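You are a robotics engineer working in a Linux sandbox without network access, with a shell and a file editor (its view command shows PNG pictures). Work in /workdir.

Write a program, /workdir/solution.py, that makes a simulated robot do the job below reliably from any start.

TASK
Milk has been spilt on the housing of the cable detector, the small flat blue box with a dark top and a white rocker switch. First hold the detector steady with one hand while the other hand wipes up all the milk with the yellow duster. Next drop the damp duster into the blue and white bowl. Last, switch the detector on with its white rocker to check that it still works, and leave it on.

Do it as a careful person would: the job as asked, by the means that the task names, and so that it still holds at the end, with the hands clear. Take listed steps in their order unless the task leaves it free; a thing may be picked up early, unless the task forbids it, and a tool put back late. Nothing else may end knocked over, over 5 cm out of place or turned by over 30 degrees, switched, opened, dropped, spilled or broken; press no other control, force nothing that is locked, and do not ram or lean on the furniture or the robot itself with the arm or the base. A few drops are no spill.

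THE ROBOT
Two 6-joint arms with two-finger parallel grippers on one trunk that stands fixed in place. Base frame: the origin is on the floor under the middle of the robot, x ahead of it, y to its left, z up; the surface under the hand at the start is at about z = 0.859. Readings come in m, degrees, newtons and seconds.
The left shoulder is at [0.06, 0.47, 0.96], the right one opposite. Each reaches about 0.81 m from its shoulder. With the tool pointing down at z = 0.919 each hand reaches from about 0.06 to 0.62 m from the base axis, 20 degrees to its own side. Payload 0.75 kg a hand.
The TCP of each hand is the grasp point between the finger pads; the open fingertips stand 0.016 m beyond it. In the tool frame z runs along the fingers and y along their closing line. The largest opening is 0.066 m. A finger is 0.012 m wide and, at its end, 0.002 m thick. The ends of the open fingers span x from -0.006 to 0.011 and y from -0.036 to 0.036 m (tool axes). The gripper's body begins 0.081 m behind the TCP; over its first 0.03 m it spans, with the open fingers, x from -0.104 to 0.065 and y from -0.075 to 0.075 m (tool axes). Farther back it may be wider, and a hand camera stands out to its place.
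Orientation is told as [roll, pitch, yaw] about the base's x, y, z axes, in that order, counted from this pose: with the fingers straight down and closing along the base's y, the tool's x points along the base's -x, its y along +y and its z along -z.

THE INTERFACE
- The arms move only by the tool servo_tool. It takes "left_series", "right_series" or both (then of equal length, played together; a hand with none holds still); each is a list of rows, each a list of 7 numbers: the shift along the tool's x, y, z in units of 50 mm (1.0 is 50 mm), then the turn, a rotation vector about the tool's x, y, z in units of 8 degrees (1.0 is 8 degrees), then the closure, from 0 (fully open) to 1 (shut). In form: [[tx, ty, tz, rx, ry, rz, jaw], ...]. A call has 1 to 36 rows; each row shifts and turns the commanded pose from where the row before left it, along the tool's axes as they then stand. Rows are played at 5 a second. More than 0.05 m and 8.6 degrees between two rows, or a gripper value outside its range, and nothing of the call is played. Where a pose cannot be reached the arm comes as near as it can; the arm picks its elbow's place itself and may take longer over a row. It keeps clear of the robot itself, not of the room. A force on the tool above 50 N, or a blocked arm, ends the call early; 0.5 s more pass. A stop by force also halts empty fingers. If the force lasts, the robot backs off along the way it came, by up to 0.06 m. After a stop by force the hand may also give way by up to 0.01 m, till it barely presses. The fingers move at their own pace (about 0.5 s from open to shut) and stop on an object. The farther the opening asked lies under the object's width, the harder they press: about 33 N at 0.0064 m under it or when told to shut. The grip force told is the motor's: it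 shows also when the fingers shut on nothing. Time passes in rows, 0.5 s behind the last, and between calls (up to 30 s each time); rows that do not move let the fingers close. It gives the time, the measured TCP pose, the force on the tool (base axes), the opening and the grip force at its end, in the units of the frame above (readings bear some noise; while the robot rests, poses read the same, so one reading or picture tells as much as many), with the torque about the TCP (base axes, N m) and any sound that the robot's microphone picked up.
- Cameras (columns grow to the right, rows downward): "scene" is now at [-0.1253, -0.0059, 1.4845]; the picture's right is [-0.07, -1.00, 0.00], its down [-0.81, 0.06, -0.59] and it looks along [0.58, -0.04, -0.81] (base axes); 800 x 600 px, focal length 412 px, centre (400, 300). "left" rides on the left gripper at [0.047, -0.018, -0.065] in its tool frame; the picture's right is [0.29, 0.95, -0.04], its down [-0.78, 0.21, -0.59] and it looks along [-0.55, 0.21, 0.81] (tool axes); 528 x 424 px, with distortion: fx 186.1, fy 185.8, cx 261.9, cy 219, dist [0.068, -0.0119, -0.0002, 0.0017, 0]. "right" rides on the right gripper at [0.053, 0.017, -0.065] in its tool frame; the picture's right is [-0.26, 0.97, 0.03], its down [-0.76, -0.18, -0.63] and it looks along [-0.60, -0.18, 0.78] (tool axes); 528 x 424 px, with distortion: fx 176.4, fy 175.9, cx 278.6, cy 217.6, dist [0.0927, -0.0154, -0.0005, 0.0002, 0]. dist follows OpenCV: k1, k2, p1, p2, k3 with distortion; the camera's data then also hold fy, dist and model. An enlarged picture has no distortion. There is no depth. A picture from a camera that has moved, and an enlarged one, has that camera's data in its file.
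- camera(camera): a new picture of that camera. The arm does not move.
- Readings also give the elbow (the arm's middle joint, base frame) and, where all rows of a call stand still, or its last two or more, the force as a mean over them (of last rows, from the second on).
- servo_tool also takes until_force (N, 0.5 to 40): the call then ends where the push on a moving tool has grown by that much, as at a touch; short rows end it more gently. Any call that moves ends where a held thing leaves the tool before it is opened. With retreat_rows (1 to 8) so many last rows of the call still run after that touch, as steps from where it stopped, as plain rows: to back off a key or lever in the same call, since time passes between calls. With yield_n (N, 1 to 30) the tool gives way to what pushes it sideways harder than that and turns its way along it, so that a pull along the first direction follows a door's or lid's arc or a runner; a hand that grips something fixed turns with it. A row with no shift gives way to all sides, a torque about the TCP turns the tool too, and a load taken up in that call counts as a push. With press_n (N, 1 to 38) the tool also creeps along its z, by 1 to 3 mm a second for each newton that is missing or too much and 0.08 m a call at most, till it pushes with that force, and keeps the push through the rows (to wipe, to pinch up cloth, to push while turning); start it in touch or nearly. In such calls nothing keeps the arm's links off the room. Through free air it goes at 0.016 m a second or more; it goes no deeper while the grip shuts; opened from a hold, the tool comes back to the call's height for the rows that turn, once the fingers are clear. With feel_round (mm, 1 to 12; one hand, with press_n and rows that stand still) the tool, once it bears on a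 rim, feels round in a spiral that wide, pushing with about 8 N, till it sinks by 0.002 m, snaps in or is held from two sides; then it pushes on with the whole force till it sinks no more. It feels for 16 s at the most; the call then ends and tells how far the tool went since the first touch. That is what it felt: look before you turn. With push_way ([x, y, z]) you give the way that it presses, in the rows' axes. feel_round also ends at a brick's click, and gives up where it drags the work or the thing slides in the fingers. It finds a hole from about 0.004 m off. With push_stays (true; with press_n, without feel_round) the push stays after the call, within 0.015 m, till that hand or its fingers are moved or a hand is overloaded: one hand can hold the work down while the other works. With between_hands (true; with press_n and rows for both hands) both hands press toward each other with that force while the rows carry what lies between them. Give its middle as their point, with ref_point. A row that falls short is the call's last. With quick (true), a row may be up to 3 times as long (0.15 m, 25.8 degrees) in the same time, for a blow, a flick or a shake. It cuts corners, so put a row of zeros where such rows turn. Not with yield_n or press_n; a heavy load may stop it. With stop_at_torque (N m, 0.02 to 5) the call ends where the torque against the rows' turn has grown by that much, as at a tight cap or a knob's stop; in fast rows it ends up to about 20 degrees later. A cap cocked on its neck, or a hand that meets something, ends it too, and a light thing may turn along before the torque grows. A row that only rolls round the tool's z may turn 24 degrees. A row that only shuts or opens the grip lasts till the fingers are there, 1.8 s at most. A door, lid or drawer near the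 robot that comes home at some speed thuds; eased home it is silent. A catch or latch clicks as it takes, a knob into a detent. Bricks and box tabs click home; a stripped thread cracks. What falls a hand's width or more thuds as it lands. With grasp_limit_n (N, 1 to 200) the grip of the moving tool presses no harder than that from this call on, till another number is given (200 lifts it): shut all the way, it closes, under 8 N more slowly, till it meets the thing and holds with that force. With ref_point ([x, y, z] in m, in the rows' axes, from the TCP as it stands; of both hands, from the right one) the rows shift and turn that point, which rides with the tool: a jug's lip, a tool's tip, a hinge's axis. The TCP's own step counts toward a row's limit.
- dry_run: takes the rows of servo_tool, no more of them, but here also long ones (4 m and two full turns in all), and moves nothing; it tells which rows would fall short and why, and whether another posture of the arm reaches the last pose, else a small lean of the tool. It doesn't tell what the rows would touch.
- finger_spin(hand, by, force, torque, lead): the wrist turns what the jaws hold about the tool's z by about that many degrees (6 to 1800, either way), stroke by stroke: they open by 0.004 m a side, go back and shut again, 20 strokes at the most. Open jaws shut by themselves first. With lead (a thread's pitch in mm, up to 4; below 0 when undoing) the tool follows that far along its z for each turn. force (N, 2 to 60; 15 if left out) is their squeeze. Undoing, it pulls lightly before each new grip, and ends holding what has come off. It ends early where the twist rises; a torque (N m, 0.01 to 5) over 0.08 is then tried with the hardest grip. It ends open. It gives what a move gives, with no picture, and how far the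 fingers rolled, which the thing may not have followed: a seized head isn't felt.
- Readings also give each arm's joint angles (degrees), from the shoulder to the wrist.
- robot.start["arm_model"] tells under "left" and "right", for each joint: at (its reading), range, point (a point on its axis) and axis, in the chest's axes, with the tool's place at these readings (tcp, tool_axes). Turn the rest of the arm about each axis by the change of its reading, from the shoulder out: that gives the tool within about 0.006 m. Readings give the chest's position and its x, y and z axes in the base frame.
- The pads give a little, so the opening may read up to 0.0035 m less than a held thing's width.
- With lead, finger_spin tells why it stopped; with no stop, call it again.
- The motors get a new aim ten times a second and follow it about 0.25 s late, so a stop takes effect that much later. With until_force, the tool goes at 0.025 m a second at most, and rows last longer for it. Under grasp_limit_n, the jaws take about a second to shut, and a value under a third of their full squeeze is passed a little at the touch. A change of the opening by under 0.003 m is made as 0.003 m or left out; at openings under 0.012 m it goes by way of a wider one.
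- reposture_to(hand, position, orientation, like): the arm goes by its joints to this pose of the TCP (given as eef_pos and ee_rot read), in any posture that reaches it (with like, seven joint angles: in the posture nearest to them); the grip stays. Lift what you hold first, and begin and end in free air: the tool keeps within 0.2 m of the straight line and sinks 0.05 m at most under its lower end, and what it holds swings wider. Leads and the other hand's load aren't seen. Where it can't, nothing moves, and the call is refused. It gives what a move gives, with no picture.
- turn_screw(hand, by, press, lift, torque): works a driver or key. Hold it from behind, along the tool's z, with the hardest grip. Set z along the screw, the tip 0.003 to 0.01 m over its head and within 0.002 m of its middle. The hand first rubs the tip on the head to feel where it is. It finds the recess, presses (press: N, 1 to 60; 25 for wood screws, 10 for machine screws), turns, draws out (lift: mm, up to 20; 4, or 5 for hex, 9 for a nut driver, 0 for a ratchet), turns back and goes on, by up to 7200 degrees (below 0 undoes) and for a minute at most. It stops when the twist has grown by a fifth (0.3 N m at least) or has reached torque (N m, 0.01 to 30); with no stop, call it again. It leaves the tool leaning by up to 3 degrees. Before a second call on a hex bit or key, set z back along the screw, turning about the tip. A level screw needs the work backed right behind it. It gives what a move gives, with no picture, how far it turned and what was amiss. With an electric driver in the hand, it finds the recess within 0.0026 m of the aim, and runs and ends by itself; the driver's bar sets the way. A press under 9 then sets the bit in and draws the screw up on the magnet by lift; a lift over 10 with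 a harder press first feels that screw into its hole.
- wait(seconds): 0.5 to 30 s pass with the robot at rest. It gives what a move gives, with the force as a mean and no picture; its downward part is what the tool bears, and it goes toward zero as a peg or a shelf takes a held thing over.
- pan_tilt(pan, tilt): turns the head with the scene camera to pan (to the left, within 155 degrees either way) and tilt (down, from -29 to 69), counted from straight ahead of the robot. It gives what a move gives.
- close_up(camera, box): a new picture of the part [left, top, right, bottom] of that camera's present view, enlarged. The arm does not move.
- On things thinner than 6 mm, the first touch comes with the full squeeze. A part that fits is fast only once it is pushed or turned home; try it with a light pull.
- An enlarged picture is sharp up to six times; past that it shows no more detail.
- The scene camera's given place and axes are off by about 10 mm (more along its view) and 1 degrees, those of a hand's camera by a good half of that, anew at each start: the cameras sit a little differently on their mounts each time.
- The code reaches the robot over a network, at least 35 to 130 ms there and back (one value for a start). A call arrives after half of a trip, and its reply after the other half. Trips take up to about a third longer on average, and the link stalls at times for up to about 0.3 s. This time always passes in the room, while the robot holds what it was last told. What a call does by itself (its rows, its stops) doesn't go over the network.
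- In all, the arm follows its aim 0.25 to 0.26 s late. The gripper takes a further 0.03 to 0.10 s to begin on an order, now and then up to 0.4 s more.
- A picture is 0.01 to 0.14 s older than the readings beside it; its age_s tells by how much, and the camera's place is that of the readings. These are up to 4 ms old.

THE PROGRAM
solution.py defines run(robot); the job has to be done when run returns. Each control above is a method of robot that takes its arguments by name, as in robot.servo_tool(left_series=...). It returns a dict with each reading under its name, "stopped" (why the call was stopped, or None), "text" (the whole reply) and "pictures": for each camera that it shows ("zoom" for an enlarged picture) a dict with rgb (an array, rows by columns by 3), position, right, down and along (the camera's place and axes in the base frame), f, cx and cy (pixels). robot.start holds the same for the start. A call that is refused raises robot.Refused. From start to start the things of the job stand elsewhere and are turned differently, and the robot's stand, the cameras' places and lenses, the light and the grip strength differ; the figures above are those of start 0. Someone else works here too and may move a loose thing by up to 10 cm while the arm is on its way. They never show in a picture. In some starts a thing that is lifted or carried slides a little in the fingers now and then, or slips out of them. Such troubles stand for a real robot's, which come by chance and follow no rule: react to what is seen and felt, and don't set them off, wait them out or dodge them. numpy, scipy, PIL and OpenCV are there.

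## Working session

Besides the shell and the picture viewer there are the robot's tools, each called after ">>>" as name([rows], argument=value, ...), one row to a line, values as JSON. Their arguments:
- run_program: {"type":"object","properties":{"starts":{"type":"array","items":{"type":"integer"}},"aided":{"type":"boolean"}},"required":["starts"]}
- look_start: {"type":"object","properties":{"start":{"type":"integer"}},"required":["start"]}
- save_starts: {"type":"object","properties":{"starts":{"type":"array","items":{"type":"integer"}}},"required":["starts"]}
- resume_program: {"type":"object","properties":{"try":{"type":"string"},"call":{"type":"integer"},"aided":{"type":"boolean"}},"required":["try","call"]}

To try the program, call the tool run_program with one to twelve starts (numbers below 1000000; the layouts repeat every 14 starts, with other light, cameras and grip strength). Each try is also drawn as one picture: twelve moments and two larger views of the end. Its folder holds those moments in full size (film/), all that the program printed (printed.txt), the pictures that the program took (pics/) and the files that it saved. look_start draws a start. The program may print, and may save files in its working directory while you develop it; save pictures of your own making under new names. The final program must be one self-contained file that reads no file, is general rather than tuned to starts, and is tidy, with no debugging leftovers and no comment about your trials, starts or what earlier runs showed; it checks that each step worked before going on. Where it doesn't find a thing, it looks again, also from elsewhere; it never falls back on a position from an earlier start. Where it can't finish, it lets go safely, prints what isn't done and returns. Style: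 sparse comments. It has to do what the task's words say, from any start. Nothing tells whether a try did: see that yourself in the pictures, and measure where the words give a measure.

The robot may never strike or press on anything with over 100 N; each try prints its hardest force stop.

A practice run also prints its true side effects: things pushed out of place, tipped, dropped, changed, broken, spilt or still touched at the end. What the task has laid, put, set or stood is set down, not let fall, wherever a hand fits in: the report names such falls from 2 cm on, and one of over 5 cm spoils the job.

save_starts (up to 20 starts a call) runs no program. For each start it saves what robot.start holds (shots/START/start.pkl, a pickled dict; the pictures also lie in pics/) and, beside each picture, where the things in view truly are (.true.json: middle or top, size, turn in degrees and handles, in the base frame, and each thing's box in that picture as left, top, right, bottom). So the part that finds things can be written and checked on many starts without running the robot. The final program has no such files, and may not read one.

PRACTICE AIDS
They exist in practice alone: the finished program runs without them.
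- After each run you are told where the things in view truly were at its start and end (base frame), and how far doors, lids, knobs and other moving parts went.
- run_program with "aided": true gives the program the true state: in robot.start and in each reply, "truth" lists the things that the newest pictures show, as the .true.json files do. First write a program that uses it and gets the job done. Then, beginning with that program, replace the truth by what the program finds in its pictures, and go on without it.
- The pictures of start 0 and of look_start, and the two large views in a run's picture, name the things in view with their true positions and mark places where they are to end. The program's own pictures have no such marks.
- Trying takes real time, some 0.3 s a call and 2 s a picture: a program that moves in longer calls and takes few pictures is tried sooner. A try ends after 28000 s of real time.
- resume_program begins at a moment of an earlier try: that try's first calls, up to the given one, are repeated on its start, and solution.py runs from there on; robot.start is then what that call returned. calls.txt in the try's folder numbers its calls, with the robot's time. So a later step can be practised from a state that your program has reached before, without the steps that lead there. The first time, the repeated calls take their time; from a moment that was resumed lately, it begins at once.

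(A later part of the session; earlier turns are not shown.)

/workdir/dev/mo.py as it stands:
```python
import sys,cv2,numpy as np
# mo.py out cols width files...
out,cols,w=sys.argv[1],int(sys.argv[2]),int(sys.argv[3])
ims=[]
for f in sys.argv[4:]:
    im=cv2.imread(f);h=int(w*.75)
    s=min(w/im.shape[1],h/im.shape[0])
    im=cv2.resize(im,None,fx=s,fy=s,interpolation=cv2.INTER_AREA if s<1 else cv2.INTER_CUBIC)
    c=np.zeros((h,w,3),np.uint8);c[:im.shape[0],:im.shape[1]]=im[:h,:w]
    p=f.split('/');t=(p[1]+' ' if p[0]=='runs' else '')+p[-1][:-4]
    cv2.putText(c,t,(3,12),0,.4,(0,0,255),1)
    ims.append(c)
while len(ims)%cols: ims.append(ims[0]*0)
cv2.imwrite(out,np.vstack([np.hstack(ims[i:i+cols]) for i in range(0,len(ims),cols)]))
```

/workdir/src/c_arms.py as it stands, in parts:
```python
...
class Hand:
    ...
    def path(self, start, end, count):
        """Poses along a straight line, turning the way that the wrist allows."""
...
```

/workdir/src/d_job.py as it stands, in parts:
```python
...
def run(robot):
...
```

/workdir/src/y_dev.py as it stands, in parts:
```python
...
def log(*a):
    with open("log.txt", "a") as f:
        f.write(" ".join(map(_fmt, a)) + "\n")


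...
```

>>> run_program(starts=[1,4,6,8,9,10,11,12,13,19])

```text
start 1: the program ran to its end; ended at 122 s after 73 calls; force stops 0; side effects: none; picture: runs/014_start1/film.png
truly, at the start (base frame, m): yellow duster middle [0.349, -0.091, 0.865], its own corners [[0.32, -0.222, 0.864], [0.32, -0.221, 0.866], [0.311, 0.034, 0.866], [0.31, 0.036, 0.865]], 53% lying open; cable detector middle [0.343, 0.124, 0.879], turned 121.0 degrees; cereal bowl middle [0.546, 0.168, 0.899], turned 57.0 degrees; cable detector switch middle [0.366, 0.085, 0.898], turned to -12.0 degrees (shut -12.0, open 12.0); vice jaw middle [0.567, -0.226, 0.964], slid to 0.0 (shut 0.0, open 0.064); moisture meter middle [0.306, 0.528, 0.877], turned -113.0 degrees; vice handle middle [0.599, -0.305, 0.908], turned to 0.0 degrees (shut 0.0, open 2880.0); moisture meter switch middle [0.323, 0.571, 0.894], turned to -12.0 degrees (shut -12.0, open 12.0)
truly, at the end (base frame, m): yellow duster middle [0.528, 0.17, 0.889], its own corners [[0.522, 0.168, 0.873], [0.532, 0.177, 0.873], [0.537, 0.157, 0.873], [0.531, 0.159, 0.873]], 19% lying open; cable detector middle [0.341, 0.126, 0.879], turned 121.0 degrees; cereal bowl middle [0.546, 0.168, 0.899], turned 57.0 degrees; cable detector switch middle [0.364, 0.087, 0.898], turned to -12.0 degrees (shut -12.0, open 12.0); moisture meter middle [0.306, 0.528, 0.877], turned -113.0 degrees; vice jaw middle [0.567, -0.226, 0.964], slid to 0.0 (shut 0.0, open 0.064); vice handle middle [0.599, -0.305, 0.908], turned to 0.0 degrees (shut 0.0, open 2880.0); painted skirting length middle [0.563, 0.548, 0.875], turned -92.0 degrees
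truly, parts that move: cable detector switch turns from -12 (shut) to 12 (open) degrees: -12 at the start, -12 to -12 on the way, -12 at the end; vice jaw slides from 0 (shut) to 64 (open) mm: 0 at the start, 0 to 0 on the way, 0 at the end; vice handle turns from 0 (shut) to 2880 (open) degrees: 0 at the start, 0 to 0 on the way, 0 at the end; moisture meter switch turns from -12 (shut) to 12 (open) degrees: -12 at the start, -12 to -12 on the way, -12 at the end; pipe press trigger slides from 0 (shut) to 8 (open) mm: -0 at the start, -0 to -0 on the way, -0 at the end; press jaw slides from 0 (shut) to 18 (open) mm: -0 at the start, -0 to -0 on the way, -0 at the end
Not done: drop the duster into the bowl, switch the detector on (can't find the duster).

start 4: the program ran to its end; ended at 183 s after 108 calls; force stops 0; side effects: none; picture: runs/014_start4/film.png
truly, at the start (base frame, m): yellow duster middle [0.337, -0.132, 0.855], its own corners [[0.294, -0.259, 0.854], [0.295, -0.258, 0.856], [0.313, -0.004, 0.856], [0.312, -0.001, 0.854]], 53% lying open; cable detector middle [0.348, 0.088, 0.868], turned 69.0 degrees; cereal bowl middle [0.532, 0.147, 0.887], turned 117.0 degrees; cable detector switch middle [0.332, 0.046, 0.887], turned to -12.0 degrees (shut -12.0, open 12.0); vice jaw middle [0.539, -0.29, 0.953], slid to 0.0 (shut 0.0, open 0.064)
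truly, at the end (base frame, m): yellow duster middle [0.537, 0.155, 0.877], its own corners [[0.548, 0.134, 0.863], [0.557, 0.138, 0.863], [0.528, 0.128, 0.864], [0.529, 0.129, 0.862]], 19% lying open; cable detector middle [0.347, 0.086, 0.868], turned 69.0 degrees; cereal bowl middle [0.532, 0.147, 0.887], turned 117.0 degrees; cable detector switch middle [0.332, 0.044, 0.887], turned to 12.0 degrees (shut -12.0, open 12.0); moisture meter middle [0.354, 0.5, 0.866], turned -97.0 degrees; moisture meter switch middle [0.36, 0.546, 0.883], turned to -12.0 degrees (shut -12.0, open 12.0); vice jaw middle [0.539, -0.29, 0.953], slid to 0.0 (shut 0.0, open 0.064); press jaw middle [0.347, 0.739, 1.054], slid to -0.0 (shut 0.0, open 0.018); vice handle middle [0.563, -0.372, 0.897], turned to 0.0 degrees (shut 0.0, open 2880.0); pipe press trigger middle [0.407, 0.713, 1.008], slid to -0.0 (shut 0.0, open 0.008); pipe press middle [0.432, 0.716, 1.01], turned -179.0 degrees; pipe press battery middle [0.439, 0.714, 0.879], turned -179.0 degrees
truly, parts that move: cable detector switch turns from -12 (shut) to 12 (open) degrees: -12 at the start, -12 to 12 on the way, 12 at the end; vice jaw slides from 0 (shut) to 64 (open) mm: 0 at the start, 0 to 0 on the way, 0 at the end; moisture meter switch turns from -12 (shut) to 12 (open) degrees: -12 at the start, -12 to -12 on the way, -12 at the end; vice handle turns from 0 (shut) to 2880 (open) degrees: 0 at the start, 0 to 0 on the way, 0 at the end; press jaw slides from 0 (shut) to 18 (open) mm: -0 at the start, -0 to -0 on the way, -0 at the end; pipe press trigger slides from 0 (shut) to 8 (open) mm: -0 at the start, -0 to -0 on the way, -0 at the end
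Done: the milk is wiped up, the duster is in the bowl and the detector is on.

start 6: the program ran to its end; ended at 128 s after 75 calls; force stops 0; side effects: none; picture: runs/014_start6/film.png
truly, at the start (base frame, m): yellow duster middle [0.294, -0.112, 0.86], its own corners [[0.259, -0.242, 0.86], [0.259, -0.241, 0.861], [0.262, 0.014, 0.861], [0.26, 0.017, 0.86]], 53% lying open; cable detector middle [0.299, 0.133, 0.874], turned -37.0 degrees; cereal bowl middle [0.514, 0.104, 0.894], turned -97.0 degrees; cable detector switch middle [0.262, 0.16, 0.893], turned to -12.0 degrees (shut -12.0, open 12.0); moisture meter middle [0.287, 0.501, 0.872], turned -80.0 degrees; moisture meter switch middle [0.279, 0.547, 0.889], turned to -12.0 degrees (shut -12.0, open 12.0); vice jaw middle [0.506, -0.257, 0.959], slid to 0.0 (shut 0.0, open 0.064); painted skirting length middle [0.554, 0.559, 0.87], turned -94.0 degrees; pipe press middle [0.334, 0.74, 1.016], turned -175.0 degrees; pipe press trigger middle [0.309, 0.736, 1.013], slid to -0.0 (shut 0.0, open 0.008)
truly, at the end (base frame, m): yellow duster middle [0.525, 0.112, 0.881], its own corners [[0.479, 0.088, 0.876], [0.489, 0.079, 0.873], [0.507, 0.092, 0.872], [0.509, 0.095, 0.87]], 18% lying open; cable detector middle [0.296, 0.138, 0.874], turned -37.0 degrees; cereal bowl middle [0.514, 0.104, 0.894], turned -97.0 degrees; cable detector switch middle [0.26, 0.164, 0.893], turned to 12.0 degrees (shut -12.0, open 12.0); moisture meter middle [0.287, 0.501, 0.872], turned -80.0 degrees; moisture meter switch middle [0.279, 0.547, 0.889], turned to -12.0 degrees (shut -12.0, open 12.0); vice jaw middle [0.506, -0.257, 0.959], slid to 0.0 (shut 0.0, open 0.064); vice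 handle middle [0.534, -0.338, 0.903], turned to 0.0 degrees (shut 0.0, open 2880.0); pipe press trigger middle [0.309, 0.736, 1.013], slid to -0.0 (shut 0.0, open 0.008); pipe press middle [0.334, 0.74, 1.016], turned -175.0 degrees; painted skirting length middle [0.554, 0.559, 0.87], turned -94.0 degrees
truly, parts that move: cable detector switch turns from -12 (shut) to 12 (open) degrees: -12 at the start, -12 to 12 on the way, 12 at the end; moisture meter switch turns from -12 (shut) to 12 (open) degrees: -12 at the start, -12 to -12 on the way, -12 at the end; vice jaw slides from 0 (shut) to 64 (open) mm: 0 at the start, 0 to 0 on the way, 0 at the end; pipe press trigger slides from 0 (shut) to 8 (open) mm: -0 at the start, -0 to -0 on the way, -0 at the end; vice handle turns from 0 (shut) to 2880 (open) degrees: 0 at the start, 0 to 0 on the way, 0 at the end
Done: the milk is wiped up, the duster is in the bowl and the detector is on.

start 8: the program ran to its end; ended at 206 s after 117 calls; force stops 0; side effects: none; picture: runs/014_start8/film.png
truly, at the start (base frame, m): yellow duster middle [0.383, -0.153, 0.858], its own corners [[0.363, -0.285, 0.858], [0.363, -0.284, 0.859], [0.337, -0.03, 0.859], [0.335, -0.028, 0.858]], 53% lying open; cable detector middle [0.355, 0.083, 0.872], turned 147.0 degrees; cereal bowl middle [0.629, 0.203, 0.89], turned 1.0 degrees; cable detector switch middle [0.393, 0.058, 0.891], turned to -12.0 degrees (shut -12.0, open 12.0); moisture meter middle [0.308, 0.459, 0.87], turned -139.0 degrees; moisture meter switch middle [0.342, 0.489, 0.887], turned to -12.0 degrees (shut -12.0, open 12.0); vice jaw middle [0.61, -0.273, 0.957], slid to 0.0 (shut 0.0, open 0.064)
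truly, at the end (base frame, m): yellow duster middle [0.618, 0.209, 0.879], its own corners [[0.608, 0.205, 0.865], [0.619, 0.213, 0.865], [0.61, 0.21, 0.868], [0.61, 0.216, 0.868]], 19% lying open; cable detector middle [0.357, 0.082, 0.872], turned 147.0 degrees; cereal bowl middle [0.629, 0.203, 0.89], turned 1.0 degrees; cable detector switch middle [0.394, 0.057, 0.891], turned to 12.0 degrees (shut -12.0, open 12.0); moisture meter middle [0.308, 0.459, 0.87], turned -139.0 degrees; moisture meter switch middle [0.342, 0.489, 0.887], turned to -12.0 degrees (shut -12.0, open 12.0); pipe press middle [0.328, 0.699, 1.014], turned -169.0 degrees; pipe press battery middle [0.336, 0.698, 0.883], turned -169.0 degrees; vice jaw middle [0.61, -0.273, 0.957], slid to 0.0 (shut 0.0, open 0.064); painted skirting length middle [0.582, 0.525, 0.868], turned -84.0 degrees
truly, parts that move: cable detector switch turns from -12 (shut) to 12 (open) degrees: -12 at the start, -12 to 12 on the way, 12 at the end; moisture meter switch turns from -12 (shut) to 12 (open) degrees: -12 at the start, -12 to -12 on the way, -12 at the end; vice jaw slides from 0 (shut) to 64 (open) mm: 0 at the start, 0 to 0 on the way, 0 at the end; vice handle turns from 0 (shut) to 2880 (open) degrees: 0 at the start, 0 to 0 on the way, 0 at the end; digital level switch turns from -12 (shut) to 12 (open) degrees: -12 at the start, -12 to -12 on the way, -12 at the end
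Done: the milk is wiped up, the duster is in the bowl and the detector is on.

start 9: the program ran to its end; ended at 126 s after 72 calls; force stops 0; side effects: none; picture: runs/014_start9/film.png
truly, at the start (base frame, m): yellow duster middle [0.288, -0.124, 0.87], its own corners [[0.247, -0.252, 0.87], [0.248, -0.251, 0.872], [0.262, 0.004, 0.872], [0.26, 0.006, 0.87]], 53% lying open; cable detector middle [0.323, 0.11, 0.884], turned 91.0 degrees; cereal bowl middle [0.499, 0.133, 0.9], turned 65.0 degrees; cable detector switch middle [0.324, 0.064, 0.903], turned to -12.0 degrees (shut -12.0, open 12.0); vice jaw middle [0.493, -0.278, 0.969], slid to 0.0 (shut 0.0, open 0.064); moisture meter middle [0.318, 0.499, 0.882], turned -81.0 degrees; vice handle middle [0.518, -0.361, 0.913], turned to 0.0 degrees (shut 0.0, open 2880.0); moisture meter switch middle [0.31, 0.544, 0.899], turned to -12.0 degrees (shut -12.0, open 12.0)
truly, at the end (base frame, m): yellow duster middle [0.512, 0.14, 0.9], its own corners [[0.525, 0.153, 0.878], [0.512, 0.15, 0.877], [0.511, 0.168, 0.885], [0.512, 0.166, 0.883]], 14% lying open; cable detector middle [0.322, 0.109, 0.884], turned 91.0 degrees; cereal bowl middle [0.499, 0.133, 0.9], turned 65.0 degrees; cable detector switch middle [0.323, 0.064, 0.903], turned to 12.0 degrees (shut -12.0, open 12.0); moisture meter middle [0.318, 0.499, 0.882], turned -81.0 degrees; moisture meter switch middle [0.31, 0.544, 0.899], turned to -12.0 degrees (shut -12.0, open 12.0); vice jaw middle [0.493, -0.278, 0.969], slid to 0.0 (shut 0.0, open 0.064); vice handle middle [0.518, -0.361, 0.913], turned to 0.0 degrees (shut 0.0, open 2880.0); pipe press trigger middle [0.343, 0.722, 1.023], slid to -0.0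 (shut 0.0, open 0.008); pipe press middle [0.368, 0.725, 1.026], turned -178.0 degrees; pipe press battery middle [0.375, 0.723, 0.895], turned -178.0 degrees; painted skirting length middle [0.591, 0.514, 0.88], turned -93.0 degrees
truly, parts that move: cable detector switch turns from -12 (shut) to 12 (open) degrees: -12 at the start, -12 to 12 on the way, 12 at the end; vice jaw slides from 0 (shut) to 64 (open) mm: 0 at the start, 0 to 0 on the way, 0 at the end; vice handle turns from 0 (shut) to 2880 (open) degrees: 0 at the start, 0 to 0 on the way, 0 at the end; moisture meter switch turns from -12 (shut) to 12 (open) degrees: -12 at the start, -12 to -12 on the way, -12 at the end; pipe press trigger slides from 0 (shut) to 8 (open) mm: -0 at the start, -0 to -0 on the way, -0 at the end
Done: the milk is wiped up, the duster is in the bowl and the detector is on.

start 10: the program ran to its end; ended at 266 s after 138 calls; force stops 0; side effects: none; picture: runs/014_start10/film.png
truly, at the start (base frame, m): yellow duster middle [0.285, -0.175, 0.855], its own corners [[0.249, -0.304, 0.855], [0.25, -0.304, 0.856], [0.255, -0.048, 0.857], [0.253, -0.046, 0.855]], 53% lying open; cable detector middle [0.304, 0.053, 0.869], turned 123.0 degrees; cereal bowl middle [0.48, 0.135, 0.891], turned -91.0 degrees; cable detector switch middle [0.329, 0.015, 0.888], turned to -12.0 degrees (shut -12.0, open 12.0); vice jaw middle [0.496, -0.322, 0.954], slid to 0.0 (shut 0.0, open 0.064); oak block middle [0.607, 0.027, 0.896], turned -5.0 degrees; moisture meter middle [0.292, 0.453, 0.867], turned -63.0 degrees
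truly, at the end (base frame, m): yellow duster middle [0.303, -0.183, 0.865], its own corners [[0.259, -0.195, 0.855], [0.311, -0.203, 0.855], [0.254, -0.19, 0.857], [0.254, -0.189, 0.855]], 17% lying open; cable detector middle [0.302, 0.061, 0.869], turned 124.0 degrees; cereal bowl middle [0.48, 0.135, 0.891], turned -91.0 degrees; cable detector switch middle [0.327, 0.023, 0.888], turned to -12.0 degrees (shut -12.0, open 12.0); moisture meter switch middle [0.271, 0.495, 0.884], turned to -12.0 degrees (shut -12.0, open 12.0); moisture meter middle [0.292, 0.453, 0.867], turned -63.0 degrees; vice jaw middle [0.496, -0.322, 0.954], slid to 0.0 (shut 0.0, open 0.064); pipe press trigger middle [0.311, 0.672, 1.008], slid to -0.0 (shut 0.0, open 0.008); pipe press middle [0.335, 0.677, 1.011], turned -176.0 degrees; vice handle middle [0.523, -0.403, 0.898], turned to 0.0 degrees (shut 0.0, open 2880.0); pipe press battery middle [0.343, 0.675, 0.88], turned -176.0 degrees; painted skirting length middle [0.551, 0.447, 0.865], turned -98.0 degrees
truly, parts that move: cable detector switch turns from -12 (shut) to 12 (open) degrees: -12 at the start, -12 to -12 on the way, -12 at the end; vice jaw slides from 0 (shut) to 64 (open) mm: 0 at the start, 0 to 0 on the way, 0 at the end; moisture meter switch turns from -12 (shut) to 12 (open) degrees: -12 at the start, -12 to -12 on the way, -12 at the end; vice handle turns from 0 (shut) to 2880 (open) degrees: 0 at the start, 0 to 0 on the way, 0 at the end; pipe press trigger slides from 0 (shut) to 8 (open) mm: -0 at the start, -0 to -0 on the way, -0 at the end; digital level switch turns from -12 (shut) to 12 (open) degrees: -12 at the start, -12 to -12 on the way, -12 at the end
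Not done: drop the duster into the bowl, switch the detector on (the duster hangs over the bowl's rim).

start 11: the program ran to its end; ended at 127 s after 76 calls; force stops 0; side effects: none; picture: runs/014_start11/film.png
truly, at the start (base frame, m): yellow duster middle [0.291, -0.14, 0.866], its own corners [[0.248, -0.267, 0.865], [0.249, -0.266, 0.867], [0.268, -0.011, 0.867], [0.266, -0.009, 0.865]], 53% lying open; cable detector middle [0.312, 0.098, 0.879], turned 115.0 degrees; cereal bowl middle [0.51, 0.154, 0.897], turned 48.0 degrees; cable detector switch middle [0.331, 0.057, 0.898], turned to -12.0 degrees (shut -12.0, open 12.0); vice jaw middle [0.493, -0.298, 0.964], slid to 0.0 (shut 0.0, open 0.064); moisture meter middle [0.313, 0.471, 0.877], turned -115.0 degrees; moisture meter switch middle [0.332, 0.513, 0.894], turned to -12.0 degrees (shut -12.0, open 12.0); oak block middle [0.657, 0.07, 0.907], turned 40.0 degrees; vice handle middle [0.516, -0.38, 0.908], turned to 0.0 degrees (shut 0.0, open 2880.0)
truly, at the end (base frame, m): yellow duster middle [0.513, 0.166, 0.888], its own corners [[0.521, 0.143, 0.873], [0.53, 0.144, 0.873], [0.519, 0.144, 0.875], [0.52, 0.146, 0.874]], 19% lying open; cable detector middle [0.313, 0.097, 0.879], turned 115.0 degrees; cereal bowl middle [0.51, 0.154, 0.897], turned 48.0 degrees; cable detector switch middle [0.332, 0.057, 0.898], turned to 12.0 degrees (shut -12.0, open 12.0); moisture meter middle [0.313, 0.471, 0.877], turned -115.0 degrees; moisture meter switch middle [0.332, 0.513, 0.894], turned to -12.0 degrees (shut -12.0, open 12.0); vice jaw middle [0.493, -0.298, 0.964], slid to 0.0 (shut 0.0, open 0.064); vice handle middle [0.516, -0.38, 0.908], turned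 to 0.0 degrees (shut 0.0, open 2880.0); pipe press trigger middle [0.363, 0.705, 1.019], slid to -0.0 (shut 0.0, open 0.008); pipe press middle [0.388, 0.708, 1.021], turned -179.0 degrees; pipe press battery middle [0.395, 0.706, 0.89], turned -179.0 degrees; painted skirting length middle [0.6, 0.514, 0.875], turned -97.0 degrees
truly, parts that move: cable detector switch turns from -12 (shut) to 12 (open) degrees: -12 at the start, -12 to 12 on the way, 12 at the end; vice jaw slides from 0 (shut) to 64 (open) mm: 0 at the start, 0 to 0 on the way, 0 at the end; moisture meter switch turns from -12 (shut) to 12 (open) degrees: -12 at the start, -12 to -12 on the way, -12 at the end; vice handle turns from 0 (shut) to 2880 (open) degrees: 0 at the start, 0 to 0 on the way, 0 at the end; pipe press trigger slides from 0 (shut) to 8 (open) mm: -0 at the start, -0 to -0 on the way, -0 at the end; digital level switch turns from -12 (shut) to 12 (open) degrees: -12 at the start, -12 to -12 on the way, -12 at the end
Done: the milk is wiped up, the duster is in the bowl and the detector is on.

start 12: the program ran to its end; ended at 142 s after 85 calls; force stops 0; side effects: none; picture: runs/014_start12/film.png
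truly, at the start (base frame, m): yellow duster middle [0.432, -0.154, 0.865], its own corners [[0.406, -0.286, 0.864], [0.406, -0.285, 0.866], [0.392, -0.03, 0.866], [0.39, -0.028, 0.864]], 53% lying open; cable detector middle [0.428, 0.067, 0.878], turned -75.0 degrees; cereal bowl middle [0.615, 0.178, 0.897], turned -46.0 degrees; cable detector switch middle [0.416, 0.111, 0.897], turned to -12.0 degrees (shut -12.0, open 12.0); moisture meter middle [0.38, 0.477, 0.876], turned -58.0 degrees; moisture meter switch middle [0.356, 0.516, 0.893], turned to -12.0 degrees (shut -12.0, open 12.0)
truly, at the end (base frame, m): yellow duster middle [0.612, 0.171, 0.9], its own corners [[0.587, 0.183, 0.872], [0.6, 0.19, 0.872], [0.594, 0.178, 0.872], [0.593, 0.184, 0.872]], 15% lying open; cable detector middle [0.429, 0.068, 0.878], turned -75.0 degrees; cereal bowl middle [0.615, 0.178, 0.897], turned -46.0 degrees; cable detector switch middle [0.417, 0.112, 0.897], turned to 12.0 degrees (shut -12.0, open 12.0); moisture meter switch middle [0.356, 0.516, 0.893], turned to -12.0 degrees (shut -12.0, open 12.0); moisture meter middle [0.38, 0.477, 0.876], turned -58.0 degrees; press jaw middle [0.331, 0.711, 1.064], slid to -0.0 (shut 0.0, open 0.018); pipe press trigger middle [0.394, 0.693, 1.018], slid to -0.0 (shut 0.0, open 0.008); pipe press middle [0.419, 0.699, 1.02], turned -172.0 degrees; pipe press battery middle [0.426, 0.697, 0.889], turned -172.0 degrees; vice jaw middle [0.653, -0.285, 0.963], slid to 0.0 (shut 0.0, open 0.064)
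truly, parts that move: cable detector switch turns from -12 (shut) to 12 (open) degrees: -12 at the start, -12 to 12 on the way, 12 at the end; moisture meter switch turns from -12 (shut) to 12 (open) degrees: -12 at the start, -12 to -12 on the way, -12 at the end; pipe press trigger slides from 0 (shut) to 8 (open) mm: -0 at the start, -0 to -0 on the way, -0 at the end; vice jaw slides from 0 (shut) to 64 (open) mm: 0 at the start, 0 to 0 on the way, 0 at the end; press jaw slides from 0 (shut) to 18 (open) mm: -0 at the start, -0 to -0 on the way, -0 at the end; vice handle turns from 0 (shut) to 2880 (open) degrees: 0 at the start, 0 to 0 on the way, 0 at the end
Done: the milk is wiped up, the duster is in the bowl and the detector is on.

start 13: the program ran to its end; ended at 136 s after 82 calls; force stops 0; side effects: none; picture: runs/014_start13/film.png
truly, at the start (base frame, m): yellow duster middle [0.335, -0.157, 0.867], its own corners [[0.306, -0.289, 0.866], [0.307, -0.288, 0.868], [0.297, -0.033, 0.868], [0.295, -0.03, 0.867]], 53% lying open; cable detector middle [0.352, 0.078, 0.88], turned -16.0 degrees; cereal bowl middle [0.604, 0.186, 0.899], turned -172.0 degrees; cable detector switch middle [0.309, 0.09, 0.899], turned to -12.0 degrees (shut -12.0, open 12.0); vice jaw middle [0.553, -0.291, 0.966], slid to 0.0 (shut 0.0, open 0.064); moisture meter middle [0.294, 0.476, 0.878], turned -49.0 degrees; moisture meter switch middle [0.263, 0.511, 0.895], turned to -12.0 degrees (shut -12.0, open 12.0)
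truly, at the end (base frame, m): yellow duster middle [0.598, 0.184, 0.907], its own corners [[0.59, 0.213, 0.874], [0.593, 0.212, 0.875], [0.578, 0.196, 0.874], [0.578, 0.202, 0.875]], 14% lying open; cable detector middle [0.35, 0.081, 0.88], turned -16.0 degrees; cereal bowl middle [0.604, 0.186, 0.899], turned -172.0 degrees; cable detector switch middle [0.307, 0.094, 0.899], turned to 12.0 degrees (shut -12.0, open 12.0); moisture meter switch middle [0.263, 0.511, 0.895], turned to -12.0 degrees (shut -12.0, open 12.0); moisture meter middle [0.294, 0.476, 0.878], turned -49.0 degrees; pipe press trigger middle [0.309, 0.69, 1.02], slid to -0.0 (shut 0.0, open 0.008); pipe press middle [0.334, 0.696, 1.023], turned -173.0 degrees; vice jaw middle [0.553, -0.291, 0.966], slid to 0.0 (shut 0.0, open 0.064); pipe press battery middle [0.341, 0.694, 0.891], turned -173.0 degrees; vice handle middle [0.586, -0.371, 0.909], turned to 0.0 degrees (shut 0.0, open 2880.0); painted skirting length middle [0.546, 0.513, 0.876], turned -90.0 degrees
truly, parts that move: cable detector switch turns from -12 (shut) to 12 (open) degrees: -12 at the start, -12 to 12 on the way, 12 at the end; vice jaw slides from 0 (shut) to 64 (open) mm: 0 at the start, 0 to 0 on the way, 0 at the end; moisture meter switch turns from -12 (shut) to 12 (open) degrees: -12 at the start, -12 to -12 on the way, -12 at the end; vice handle turns from 0 (shut) to 2880 (open) degrees: 0 at the start, 0 to 0 on the way, 0 at the end; pipe press trigger slides from 0 (shut) to 8 (open) mm: -0 at the start, -0 to -0 on the way, -0 at the end; digital level switch turns from -12 (shut) to 12 (open) degrees: -12 at the start, -12 to -12 on the way, -12 at the end
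Done: the milk is wiped up, the duster is in the bowl and the detector is on.

start 19: the program ran to its end; ended at 264 s after 150 calls; force stops 0; side effects: none; picture: runs/014_start19/film.png
truly, at the start (base frame, m): yellow duster middle [0.421, -0.129, 0.854], its own corners [[0.398, -0.261, 0.853], [0.398, -0.26, 0.855], [0.378, -0.005, 0.855], [0.376, -0.003, 0.853]], 53% lying open; cable detector middle [0.409, 0.118, 0.867], turned -39.0 degrees; cereal bowl middle [0.716, 0.226, 0.887], turned 0.0 degrees; cable detector switch middle [0.374, 0.147, 0.886], turned to -12.0 degrees (shut -12.0, open 12.0); moisture meter middle [0.362, 0.501, 0.865], turned -130.0 degrees; moisture meter switch middle [0.391, 0.537, 0.882], turned to -12.0 degrees (shut -12.0, open 12.0); pipe press trigger middle [0.364, 0.717, 1.007], slid to -0.0 (shut 0.0, open 0.008)
truly, at the end (base frame, m): yellow duster middle [0.71, 0.233, 0.891], its own corners [[0.681, 0.231, 0.863], [0.716, 0.267, 0.867], [0.698, 0.231, 0.861], [0.704, 0.234, 0.861]], 17% lying open; cable detector middle [0.402, 0.125, 0.867], turned -41.0 degrees; cereal bowl middle [0.716, 0.226, 0.887], turned 0.0 degrees; cable detector switch middle [0.368, 0.154, 0.886], turned to 12.0 degrees (shut -12.0, open 12.0); moisture meter middle [0.362, 0.501, 0.865], turned -130.0 degrees; moisture meter switch middle [0.391, 0.537, 0.882], turned to -12.0 degrees (shut -12.0, open 12.0); press jaw middle [0.3, 0.734, 1.053], slid to -0.0 (shut 0.0, open 0.018); pipe press trigger middle [0.364, 0.717, 1.007], slid to -0.0 (shut 0.0, open 0.008); pipe press middle [0.388, 0.724, 1.009], turned -171.0 degrees; vice jaw middle [0.645, -0.254, 0.952], slid to 0.0 (shut 0.0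, open 0.064); pipe press battery middle [0.395, 0.723, 0.878], turned -171.0 degrees
truly, parts that move: cable detector switch turns from -12 (shut) to 12 (open) degrees: -12 at the start, -12 to 12 on the way, 12 at the end; moisture meter switch turns from -12 (shut) to 12 (open) degrees: -12 at the start, -12 to -12 on the way, -12 at the end; pipe press trigger slides from 0 (shut) to 8 (open) mm: -0 at the start, -0 to -0 on the way, -0 at the end; press jaw slides from 0 (shut) to 18 (open) mm: -0 at the start, -0 to -0 on the way, -0 at the end; vice jaw slides from 0 (shut) to 64 (open) mm: 0 at the start, 0 to 0 on the way, 0 at the end; vice handle turns from 0 (shut) to 2880 (open) degrees: 0 at the start, 0 to 0 on the way, 0 at the end; digital level switch turns from -12 (shut) to 12 (open) degrees: -12 at the start, -12 to -12 on the way, -12 at the end
Done: the milk is wiped up, the duster is in the bowl and the detector is on.
```

```bash
cd /workdir; cat > dev/sum.sh <<'E'
#!/bin/bash
# sum.sh RUN : one compact line set per start
for d in /workdir/runs/$1_start*; do
echo "== $(basename $d): milk $(grep '^read_plate' $d/log.txt | awk '{printf "%s ",$5}') | conf $(grep '^confirm' $d/log.txt | awk '{printf "%s:%.2f ",substr($2,1,3),$4}') | bowl $(grep '^cloth at' $d/log.txt | awk '{printf "%s/%s ",$4,$5}') | drop $(grep '^drop cost' $d/log.txt | awk '{printf "%s%.1f ",$4,$3}') | chi $(grep '^learn' $d/log.txt | awk '{printf "%.0f ",$NF}')"
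grep "RETRY\|sight failed" $d/log.txt | uniq -c | cut -c1-150
done
E
chmod +x dev/sum.sh; dev/sum.sh 014
```

```text
== 014_start1: milk 1208 0 0 0 0  | conf det:0.01 dus:0.01 bow:0.02  | bowl 3512/148 312/0  | drop <l0.5  | chi 1 2 1 0 
      1 RETRY the duster missed the bowl
== 014_start10: milk 1218 87 86 0 0 0 0 0 0 0 0  | conf det:0.01 dus:0.01 det:0.01 bow:0.00 bow:0.00 bow:0.00 bow:0.00 bow:0.00 bow:0.00 bow:0.00  | bowl 5424/4504 5680/4124 5784/3156 5872/3432 5572/3764 6060/3300 6152/2944  | drop <r2.3 <r2.3 <r2.3 <r2.3 <r2.3 <r2.3 <r2.3  | chi 3 1 2 1 0 1 
      7 RETRY the duster hangs over the bowl's rim
== 014_start11: milk 1222 0 0 0  | conf det:0.01 dus:0.01 bow:0.00 det:0.05  | bowl 1928/120 4256/0  | drop <r5.3  | chi 2 3 2 0 2 
== 014_start12: milk 1169 0 0 0  | conf det:0.01 dus:0.01 bow:0.03 det:0.02  | bowl 2940/0 3384/0  | drop <l0.5  | chi 1 4 1 1 2 
== 014_start13: milk 1287 0 0 0  | conf det:0.00 dus:0.01 bow:0.03 det:0.06  | bowl 1056/0 2088/0  | drop <l0.5  | chi 4 9 3 1 2 
== 014_start19: milk 1188 192 191 6 6 0 0 0  | conf det:0.01 dus:0.01 det:0.01 det:0.01 bow:0.01 det:0.03  | bowl 4156/4 8900/0  | drop <l0.8  | chi 2 6 0 0 1 3 0 3 1 
== 014_start4: milk 1259 28 29 0 0 0  | conf det:0.01 dus:0.01 det:0.04 bow:0.00 det:0.03  | bowl 7536/1160 6104/0  | drop <r8.8  | chi 2 2 12 0 3 1 1 
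== 014_start6: milk 1241 0 0 0  | conf det:0.01 dus:0.01 bow:0.00 det:0.02  | bowl 2608/0 4264/0  | drop <r1.9  | chi 4 3 2 2 1 
== 014_start8: milk 1258 35 35 0 0 0  | conf det:0.00 dus:0.01 det:0.00 bow:0.03 det:0.06  | bowl 4212/0 2436/0  | drop <l0.6  | chi 4 2 5 0 1 2 1 
== 014_start9: milk 1194 0 0 0  | conf det:0.01 dus:0.01 bow:0.00 det:0.02  | bowl 1704/108 3912/0  | drop <r2.0  | chi 1 3 1 0 1 
```

```bash
cd /workdir && ls runs/014_start1/pics/*.png | xargs -n1 basename | tr '\n' ' '; echo; ls runs/014_start10/pics/*.png | xargs -n1 basename | tr '\n' ' '; echo; grep -n "drop cost" -A9 runs/014_start10/log.txt | head -24 | cut -c1-200;  grep -n "drop cost" -A22 runs/014_start1/log.txt | cut -c1-200
```

```text
000_left.png 000_right.png 000_scene.png 003_scene.png 004_zoom.png 005_zoom.png 007_left.png 010_left.png 016_zoom.png 020_zoom.png 022_right.png 025_right.png 027_zoom.png 032_zoom.png 034_zoom.png 042_zoom.png 052_scene.png 053_zoom.png 054_zoom.png 062_zoom.png 068_zoom.png 070_zoom.png 075_zoom.png 077_scene.png 078_zoom.png 079_zoom.png 081_scene.png 082_zoom.png 083_zoom.png 085_scene.png 086_zoom.png 087_zoom.png 
000_left.png 000_right.png 000_scene.png 003_scene.png 004_zoom.png 005_zoom.png 007_left.png 010_left.png 014_zoom.png 018_zoom.png 020_right.png 023_right.png 025_zoom.png 030_zoom.png 032_zoom.png 039_zoom.png 049_scene.png 050_zoom.png 051_zoom.png 053_scene.png 054_zoom.png 055_zoom.png 057_left.png 060_left.png 063_zoom.png 067_zoom.png 068_zoom.png 074_zoom.png 083_scene.png 084_zoom.png 085_zoom.png 087_zoom.png 090_zoom.png 093_scene.png 094_zoom.png 095_zoom.png 097_zoom.png 100_zoom.png 103_scene.png 104_zoom.png 105_zoom.png 107_zoom.png 110_zoom.png 113_scene.png 114_zoom.png 115_zoom.png 117_zoom.png 120_zoom.png 123_scene.png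 124_zoom.png 125_zoom.png 127_zoom.png 130_zoom.png 133_scene.png 134_zoom.png 135_zoom.png 137_zoom.png 139_zoom.png 143_scene.png 144_zoom.png 145_zoom.png 147_zoom.png 149_zoom.png 153_scene.png 154_zoom.png 155_zoom.png 
80:drop cost 2.339 <r tip [492. 144. 976.] lean 60 to 55 br 55 | d 0.574 q 0 23 -0>
81-  . 142.4 <r tip [ 436.   61. 1164.] lean 46 to 55 br 54 | d 0.605 q 0 75 0> F [-10.800 -15.900 -9.500] w 0.0033 7.1    
82-confirm bowl 0.847 0.001
83-  . 147.5 <r tip [491. 144. 974.] lean 60 to 55 br 55 | d 0.574 q 1 24 -1> F [-9.300 -13.700 1.000] w 0.0033 7.6    
84-cloth at bowl 5424 4504
85-RETRY the duster hangs over the bowl's rim
86-  . 152.4 <r tip [ 284. -158. 1050.] lean 0 to 157 br 54 | d 0.486 q 0 91 0> F [11.200 13.800 5.200] w 0.0033 7.1    
87-spot_plate 1.166
88-read_plate green 0.000 milk 0 max 0.109
89-find_bowl 1.427
--
91:drop cost 2.339 <r tip [492. 144. 976.] lean 60 to 55 br 55 | d 0.574 q 0 23 -0>
92-  . 160.0 <r tip [ 438.   67. 1155.] lean 46 to 55 br 55 | d 0.605 q 0 75 0> F [-9.400 -13.600 -6.300] w 0.0033 7.2    
93-confirm bowl 0.810 0.001
94-  . 164.8 <r tip [493. 144. 975.] lean 60 to 55 br 55 | d 0.575 q 0 23 -0> F [-15.700 -23.900 -1.100] w 0.0033 7.2    
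95-cloth at bowl 5680 4124
96-RETRY the duster hangs over the bowl's rim
97-  . 169.7 <r tip [ 285. -157. 1050.] lean 0 to 94 br 54 | d 0.487 q 0 91 0> F [10.700 14.400 4.900] w 0.0033 7.1    
98-spot_plate 1.162
99-read_plate green 0.000 milk 0 max 0.112
100-find_bowl 1.429
--
102:drop cost 2.339 <r tip [492. 144. 976.] lean 60 to 55 br 55 | d 0.574 q 0 23 -0>
103-  . 177.5 <r tip [ 446.   72. 1155.] lean 48 to 55 br 55 | d 0.605 q 0 73 -0> F [-8.000 -10.800 -5.600] w 0.0033 6.9    
60:drop cost 0.544 <l tip [556. 164. 931.] lean 40 to -32 br -32 | d 0.461 q -0 27 1>
61-  . 102.8 <l tip [ 553.  161. 1032.] lean 40 to -32 br -31 | d 0.501 q -1 44 0> F [1.400 -0.900 6.100] w 0.003 30.4    
62-confirm bowl 0.478 0.023
63-  . 105.8 <l tip [558. 164. 932.] lean 40 to -32 br -32 | d 0.463 q -1 27 1> F [0.200 -1.500 5.800] w 0.003 30.5    
64-cloth at bowl 3512 148
65-  . 107.3 <l tip [558. 165. 930.] lean 40 to -32 br -31 | d 0.461 q -1 26 1> F [-5.000 1.000 2.300] w 0.0528 0.0    
66-  . 108.9 <l tip [ 514.  190. 1030.] lean 38 to -32 br -31 | d 0.466 q -0 44 0> F [2.300 -1.800 -7.600] w 0.0528 0.1    
67-  . 111.7 <l tip [ 249.  375. 1085.] lean 2 to -29 br -27 | d 0.398 q -0 98 1> F [9.200 -5.800 4.800] w 0.066 0.0    
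68-cloth at bowl 312 0
69-RETRY the duster missed the bowl
70-spot_plate 1.154
71-read_plate green 0.000 milk 0 max 0.178
72-find_bowl 1.425
73-spot_duster 0.548
74-survey {'detector': True, 'bowl': True, 'duster': False} P([342.9 117.4 889.5] yaw 301.4 half [68.7 28.5]) P([ 354. -100.  862.] yaw 92.0 half [130.  35.]) P([554. 164. 926.] yaw 0.0 half [74. 74.]
75-spot_plate 1.116
76-read_plate green 0.000 milk 0 max 0.179
77-find_bowl 1.364
78-spot_duster 0.563
79-survey {'detector': True, 'bowl': True, 'duster': False} P([347.4 117.7 889.5] yaw 301.4 half [68.9 28.5]) P([ 354. -100.  862.] yaw 92.0 half [130.  35.]) P([560. 164. 926.] yaw 0.0 half [76. 76.]
80-spot_plate 1.122
81-read_plate green 0.000 milk 0 max 0.182
82-find_bowl 1.404
```

```bash
cd /workdir && A=runs/014_start1/pics; B=runs/014_start10/pics; python3 dev/mo.py dev/v.png 4 400 $A/004_zoom.png $A/068_zoom.png $A/070_zoom.png $A/075_zoom.png $B/084_zoom.png $B/087_zoom.png $B/090_zoom.png $B/100_zoom.png
```

```text
(no output)
```

View /workdir/dev/v.png

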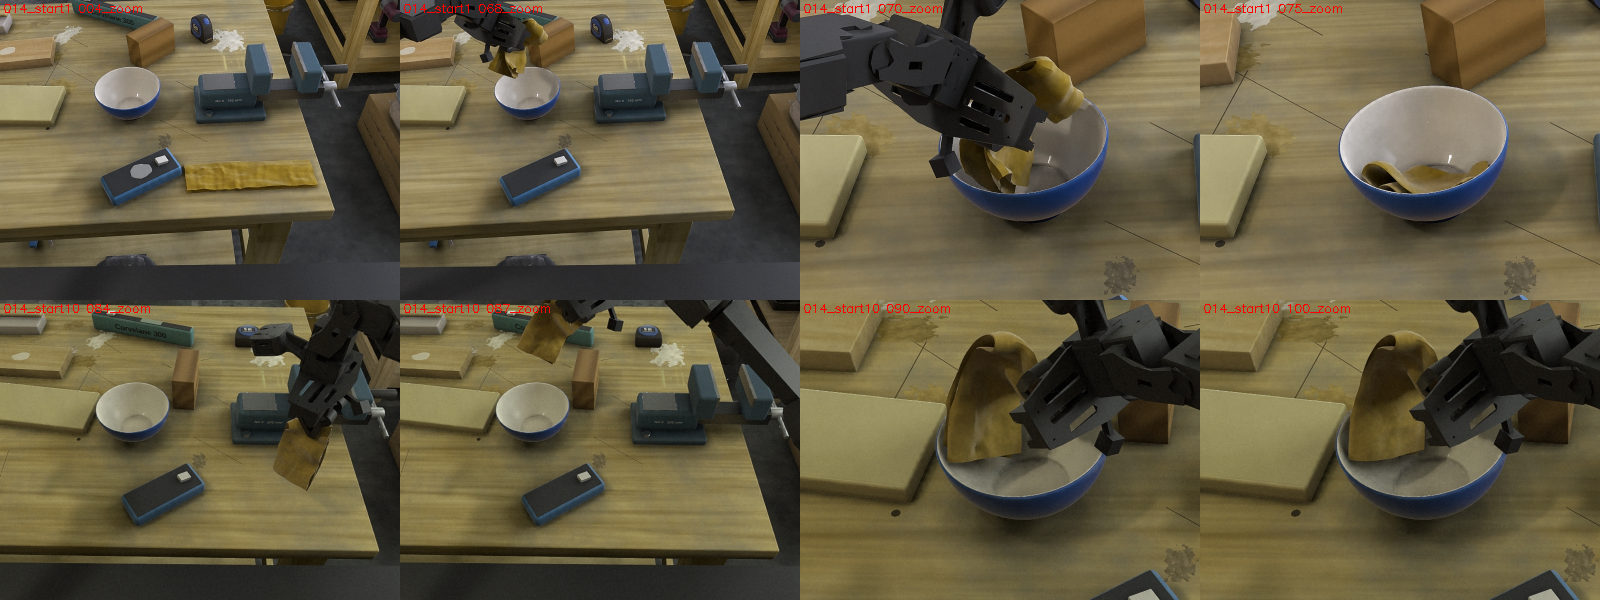

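```bash
cd /workdir && cat > dev/wp.py <<'E'
import sys,glob,os,subprocess
# wp.py run... : for each wipe, the held picture, mid-stroke picture and the picture after
files=[]
for r in sys.argv[1:]:
    ps=sorted(glob.glob(f'runs/{r}/pics/*.png'))
    for i,p in enumerate(ps):
        if p.endswith('scene.png') and i>6:
            n=int(os.path.basename(p)[:3]);m=int(os.path.basename(ps[i-1])[:3])
            if n-m>=8: files+=[ps[i-1],ps[i+2]]
subprocess.run(['python3','dev/mo.py','dev/v.png','4','400']+files)
E
python3 dev/wp.py 014_start19 014_start10 014_start8 014_start4 014_start13; grep "<r " runs/014_start10/log.txt | grep "^  \." | awk '{print $2,$(NF-1),$NF}' | head -40 | tr '\n' ';'
```

```text
2.4 0.066 0.1;28.7 0.066 0.1;33.3 0.066 0.1;37.2 0.066 0.0;38.1 0.066 0.1;46.6 7.9 8;48.0 0.0033 7.0;50.2 0.0033 7.3;56.0 0.0033 7.6;57.6 0.0033 7.4;58.4 0.0033 7.4;61.3 0.0033 7.5;67.4 0.0033 7.0;70.7 0.0033 7.3;110.5 0.0033 7.2;112.3 0.0033 7.0;113.1 0.0033 7.1;116.0 0.0033 7.0;122.5 0.0033 7.2;126.1 0.0033 7.4;142.4 0.0033 7.1;147.5 0.0033 7.6;152.4 0.0033 7.1;160.0 0.0033 7.2;164.8 0.0033 7.2;169.7 0.0033 7.1;177.5 0.0033 6.9;182.2 0.0033 7.1;187.0 0.0033 7.5;194.8 0.0033 7.3;199.4 0.0033 7.1;204.3 0.0033 7.9;212.3 0.0033 7.3;216.9 0.0033 7.9;221.6 0.0033 7.0;229.2 0.0033 7.8;234.1 0.0033 7.6;238.9 0.0033 7.8;246.8 0.0033 7.1;251.7 0.0033 7.2;
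```

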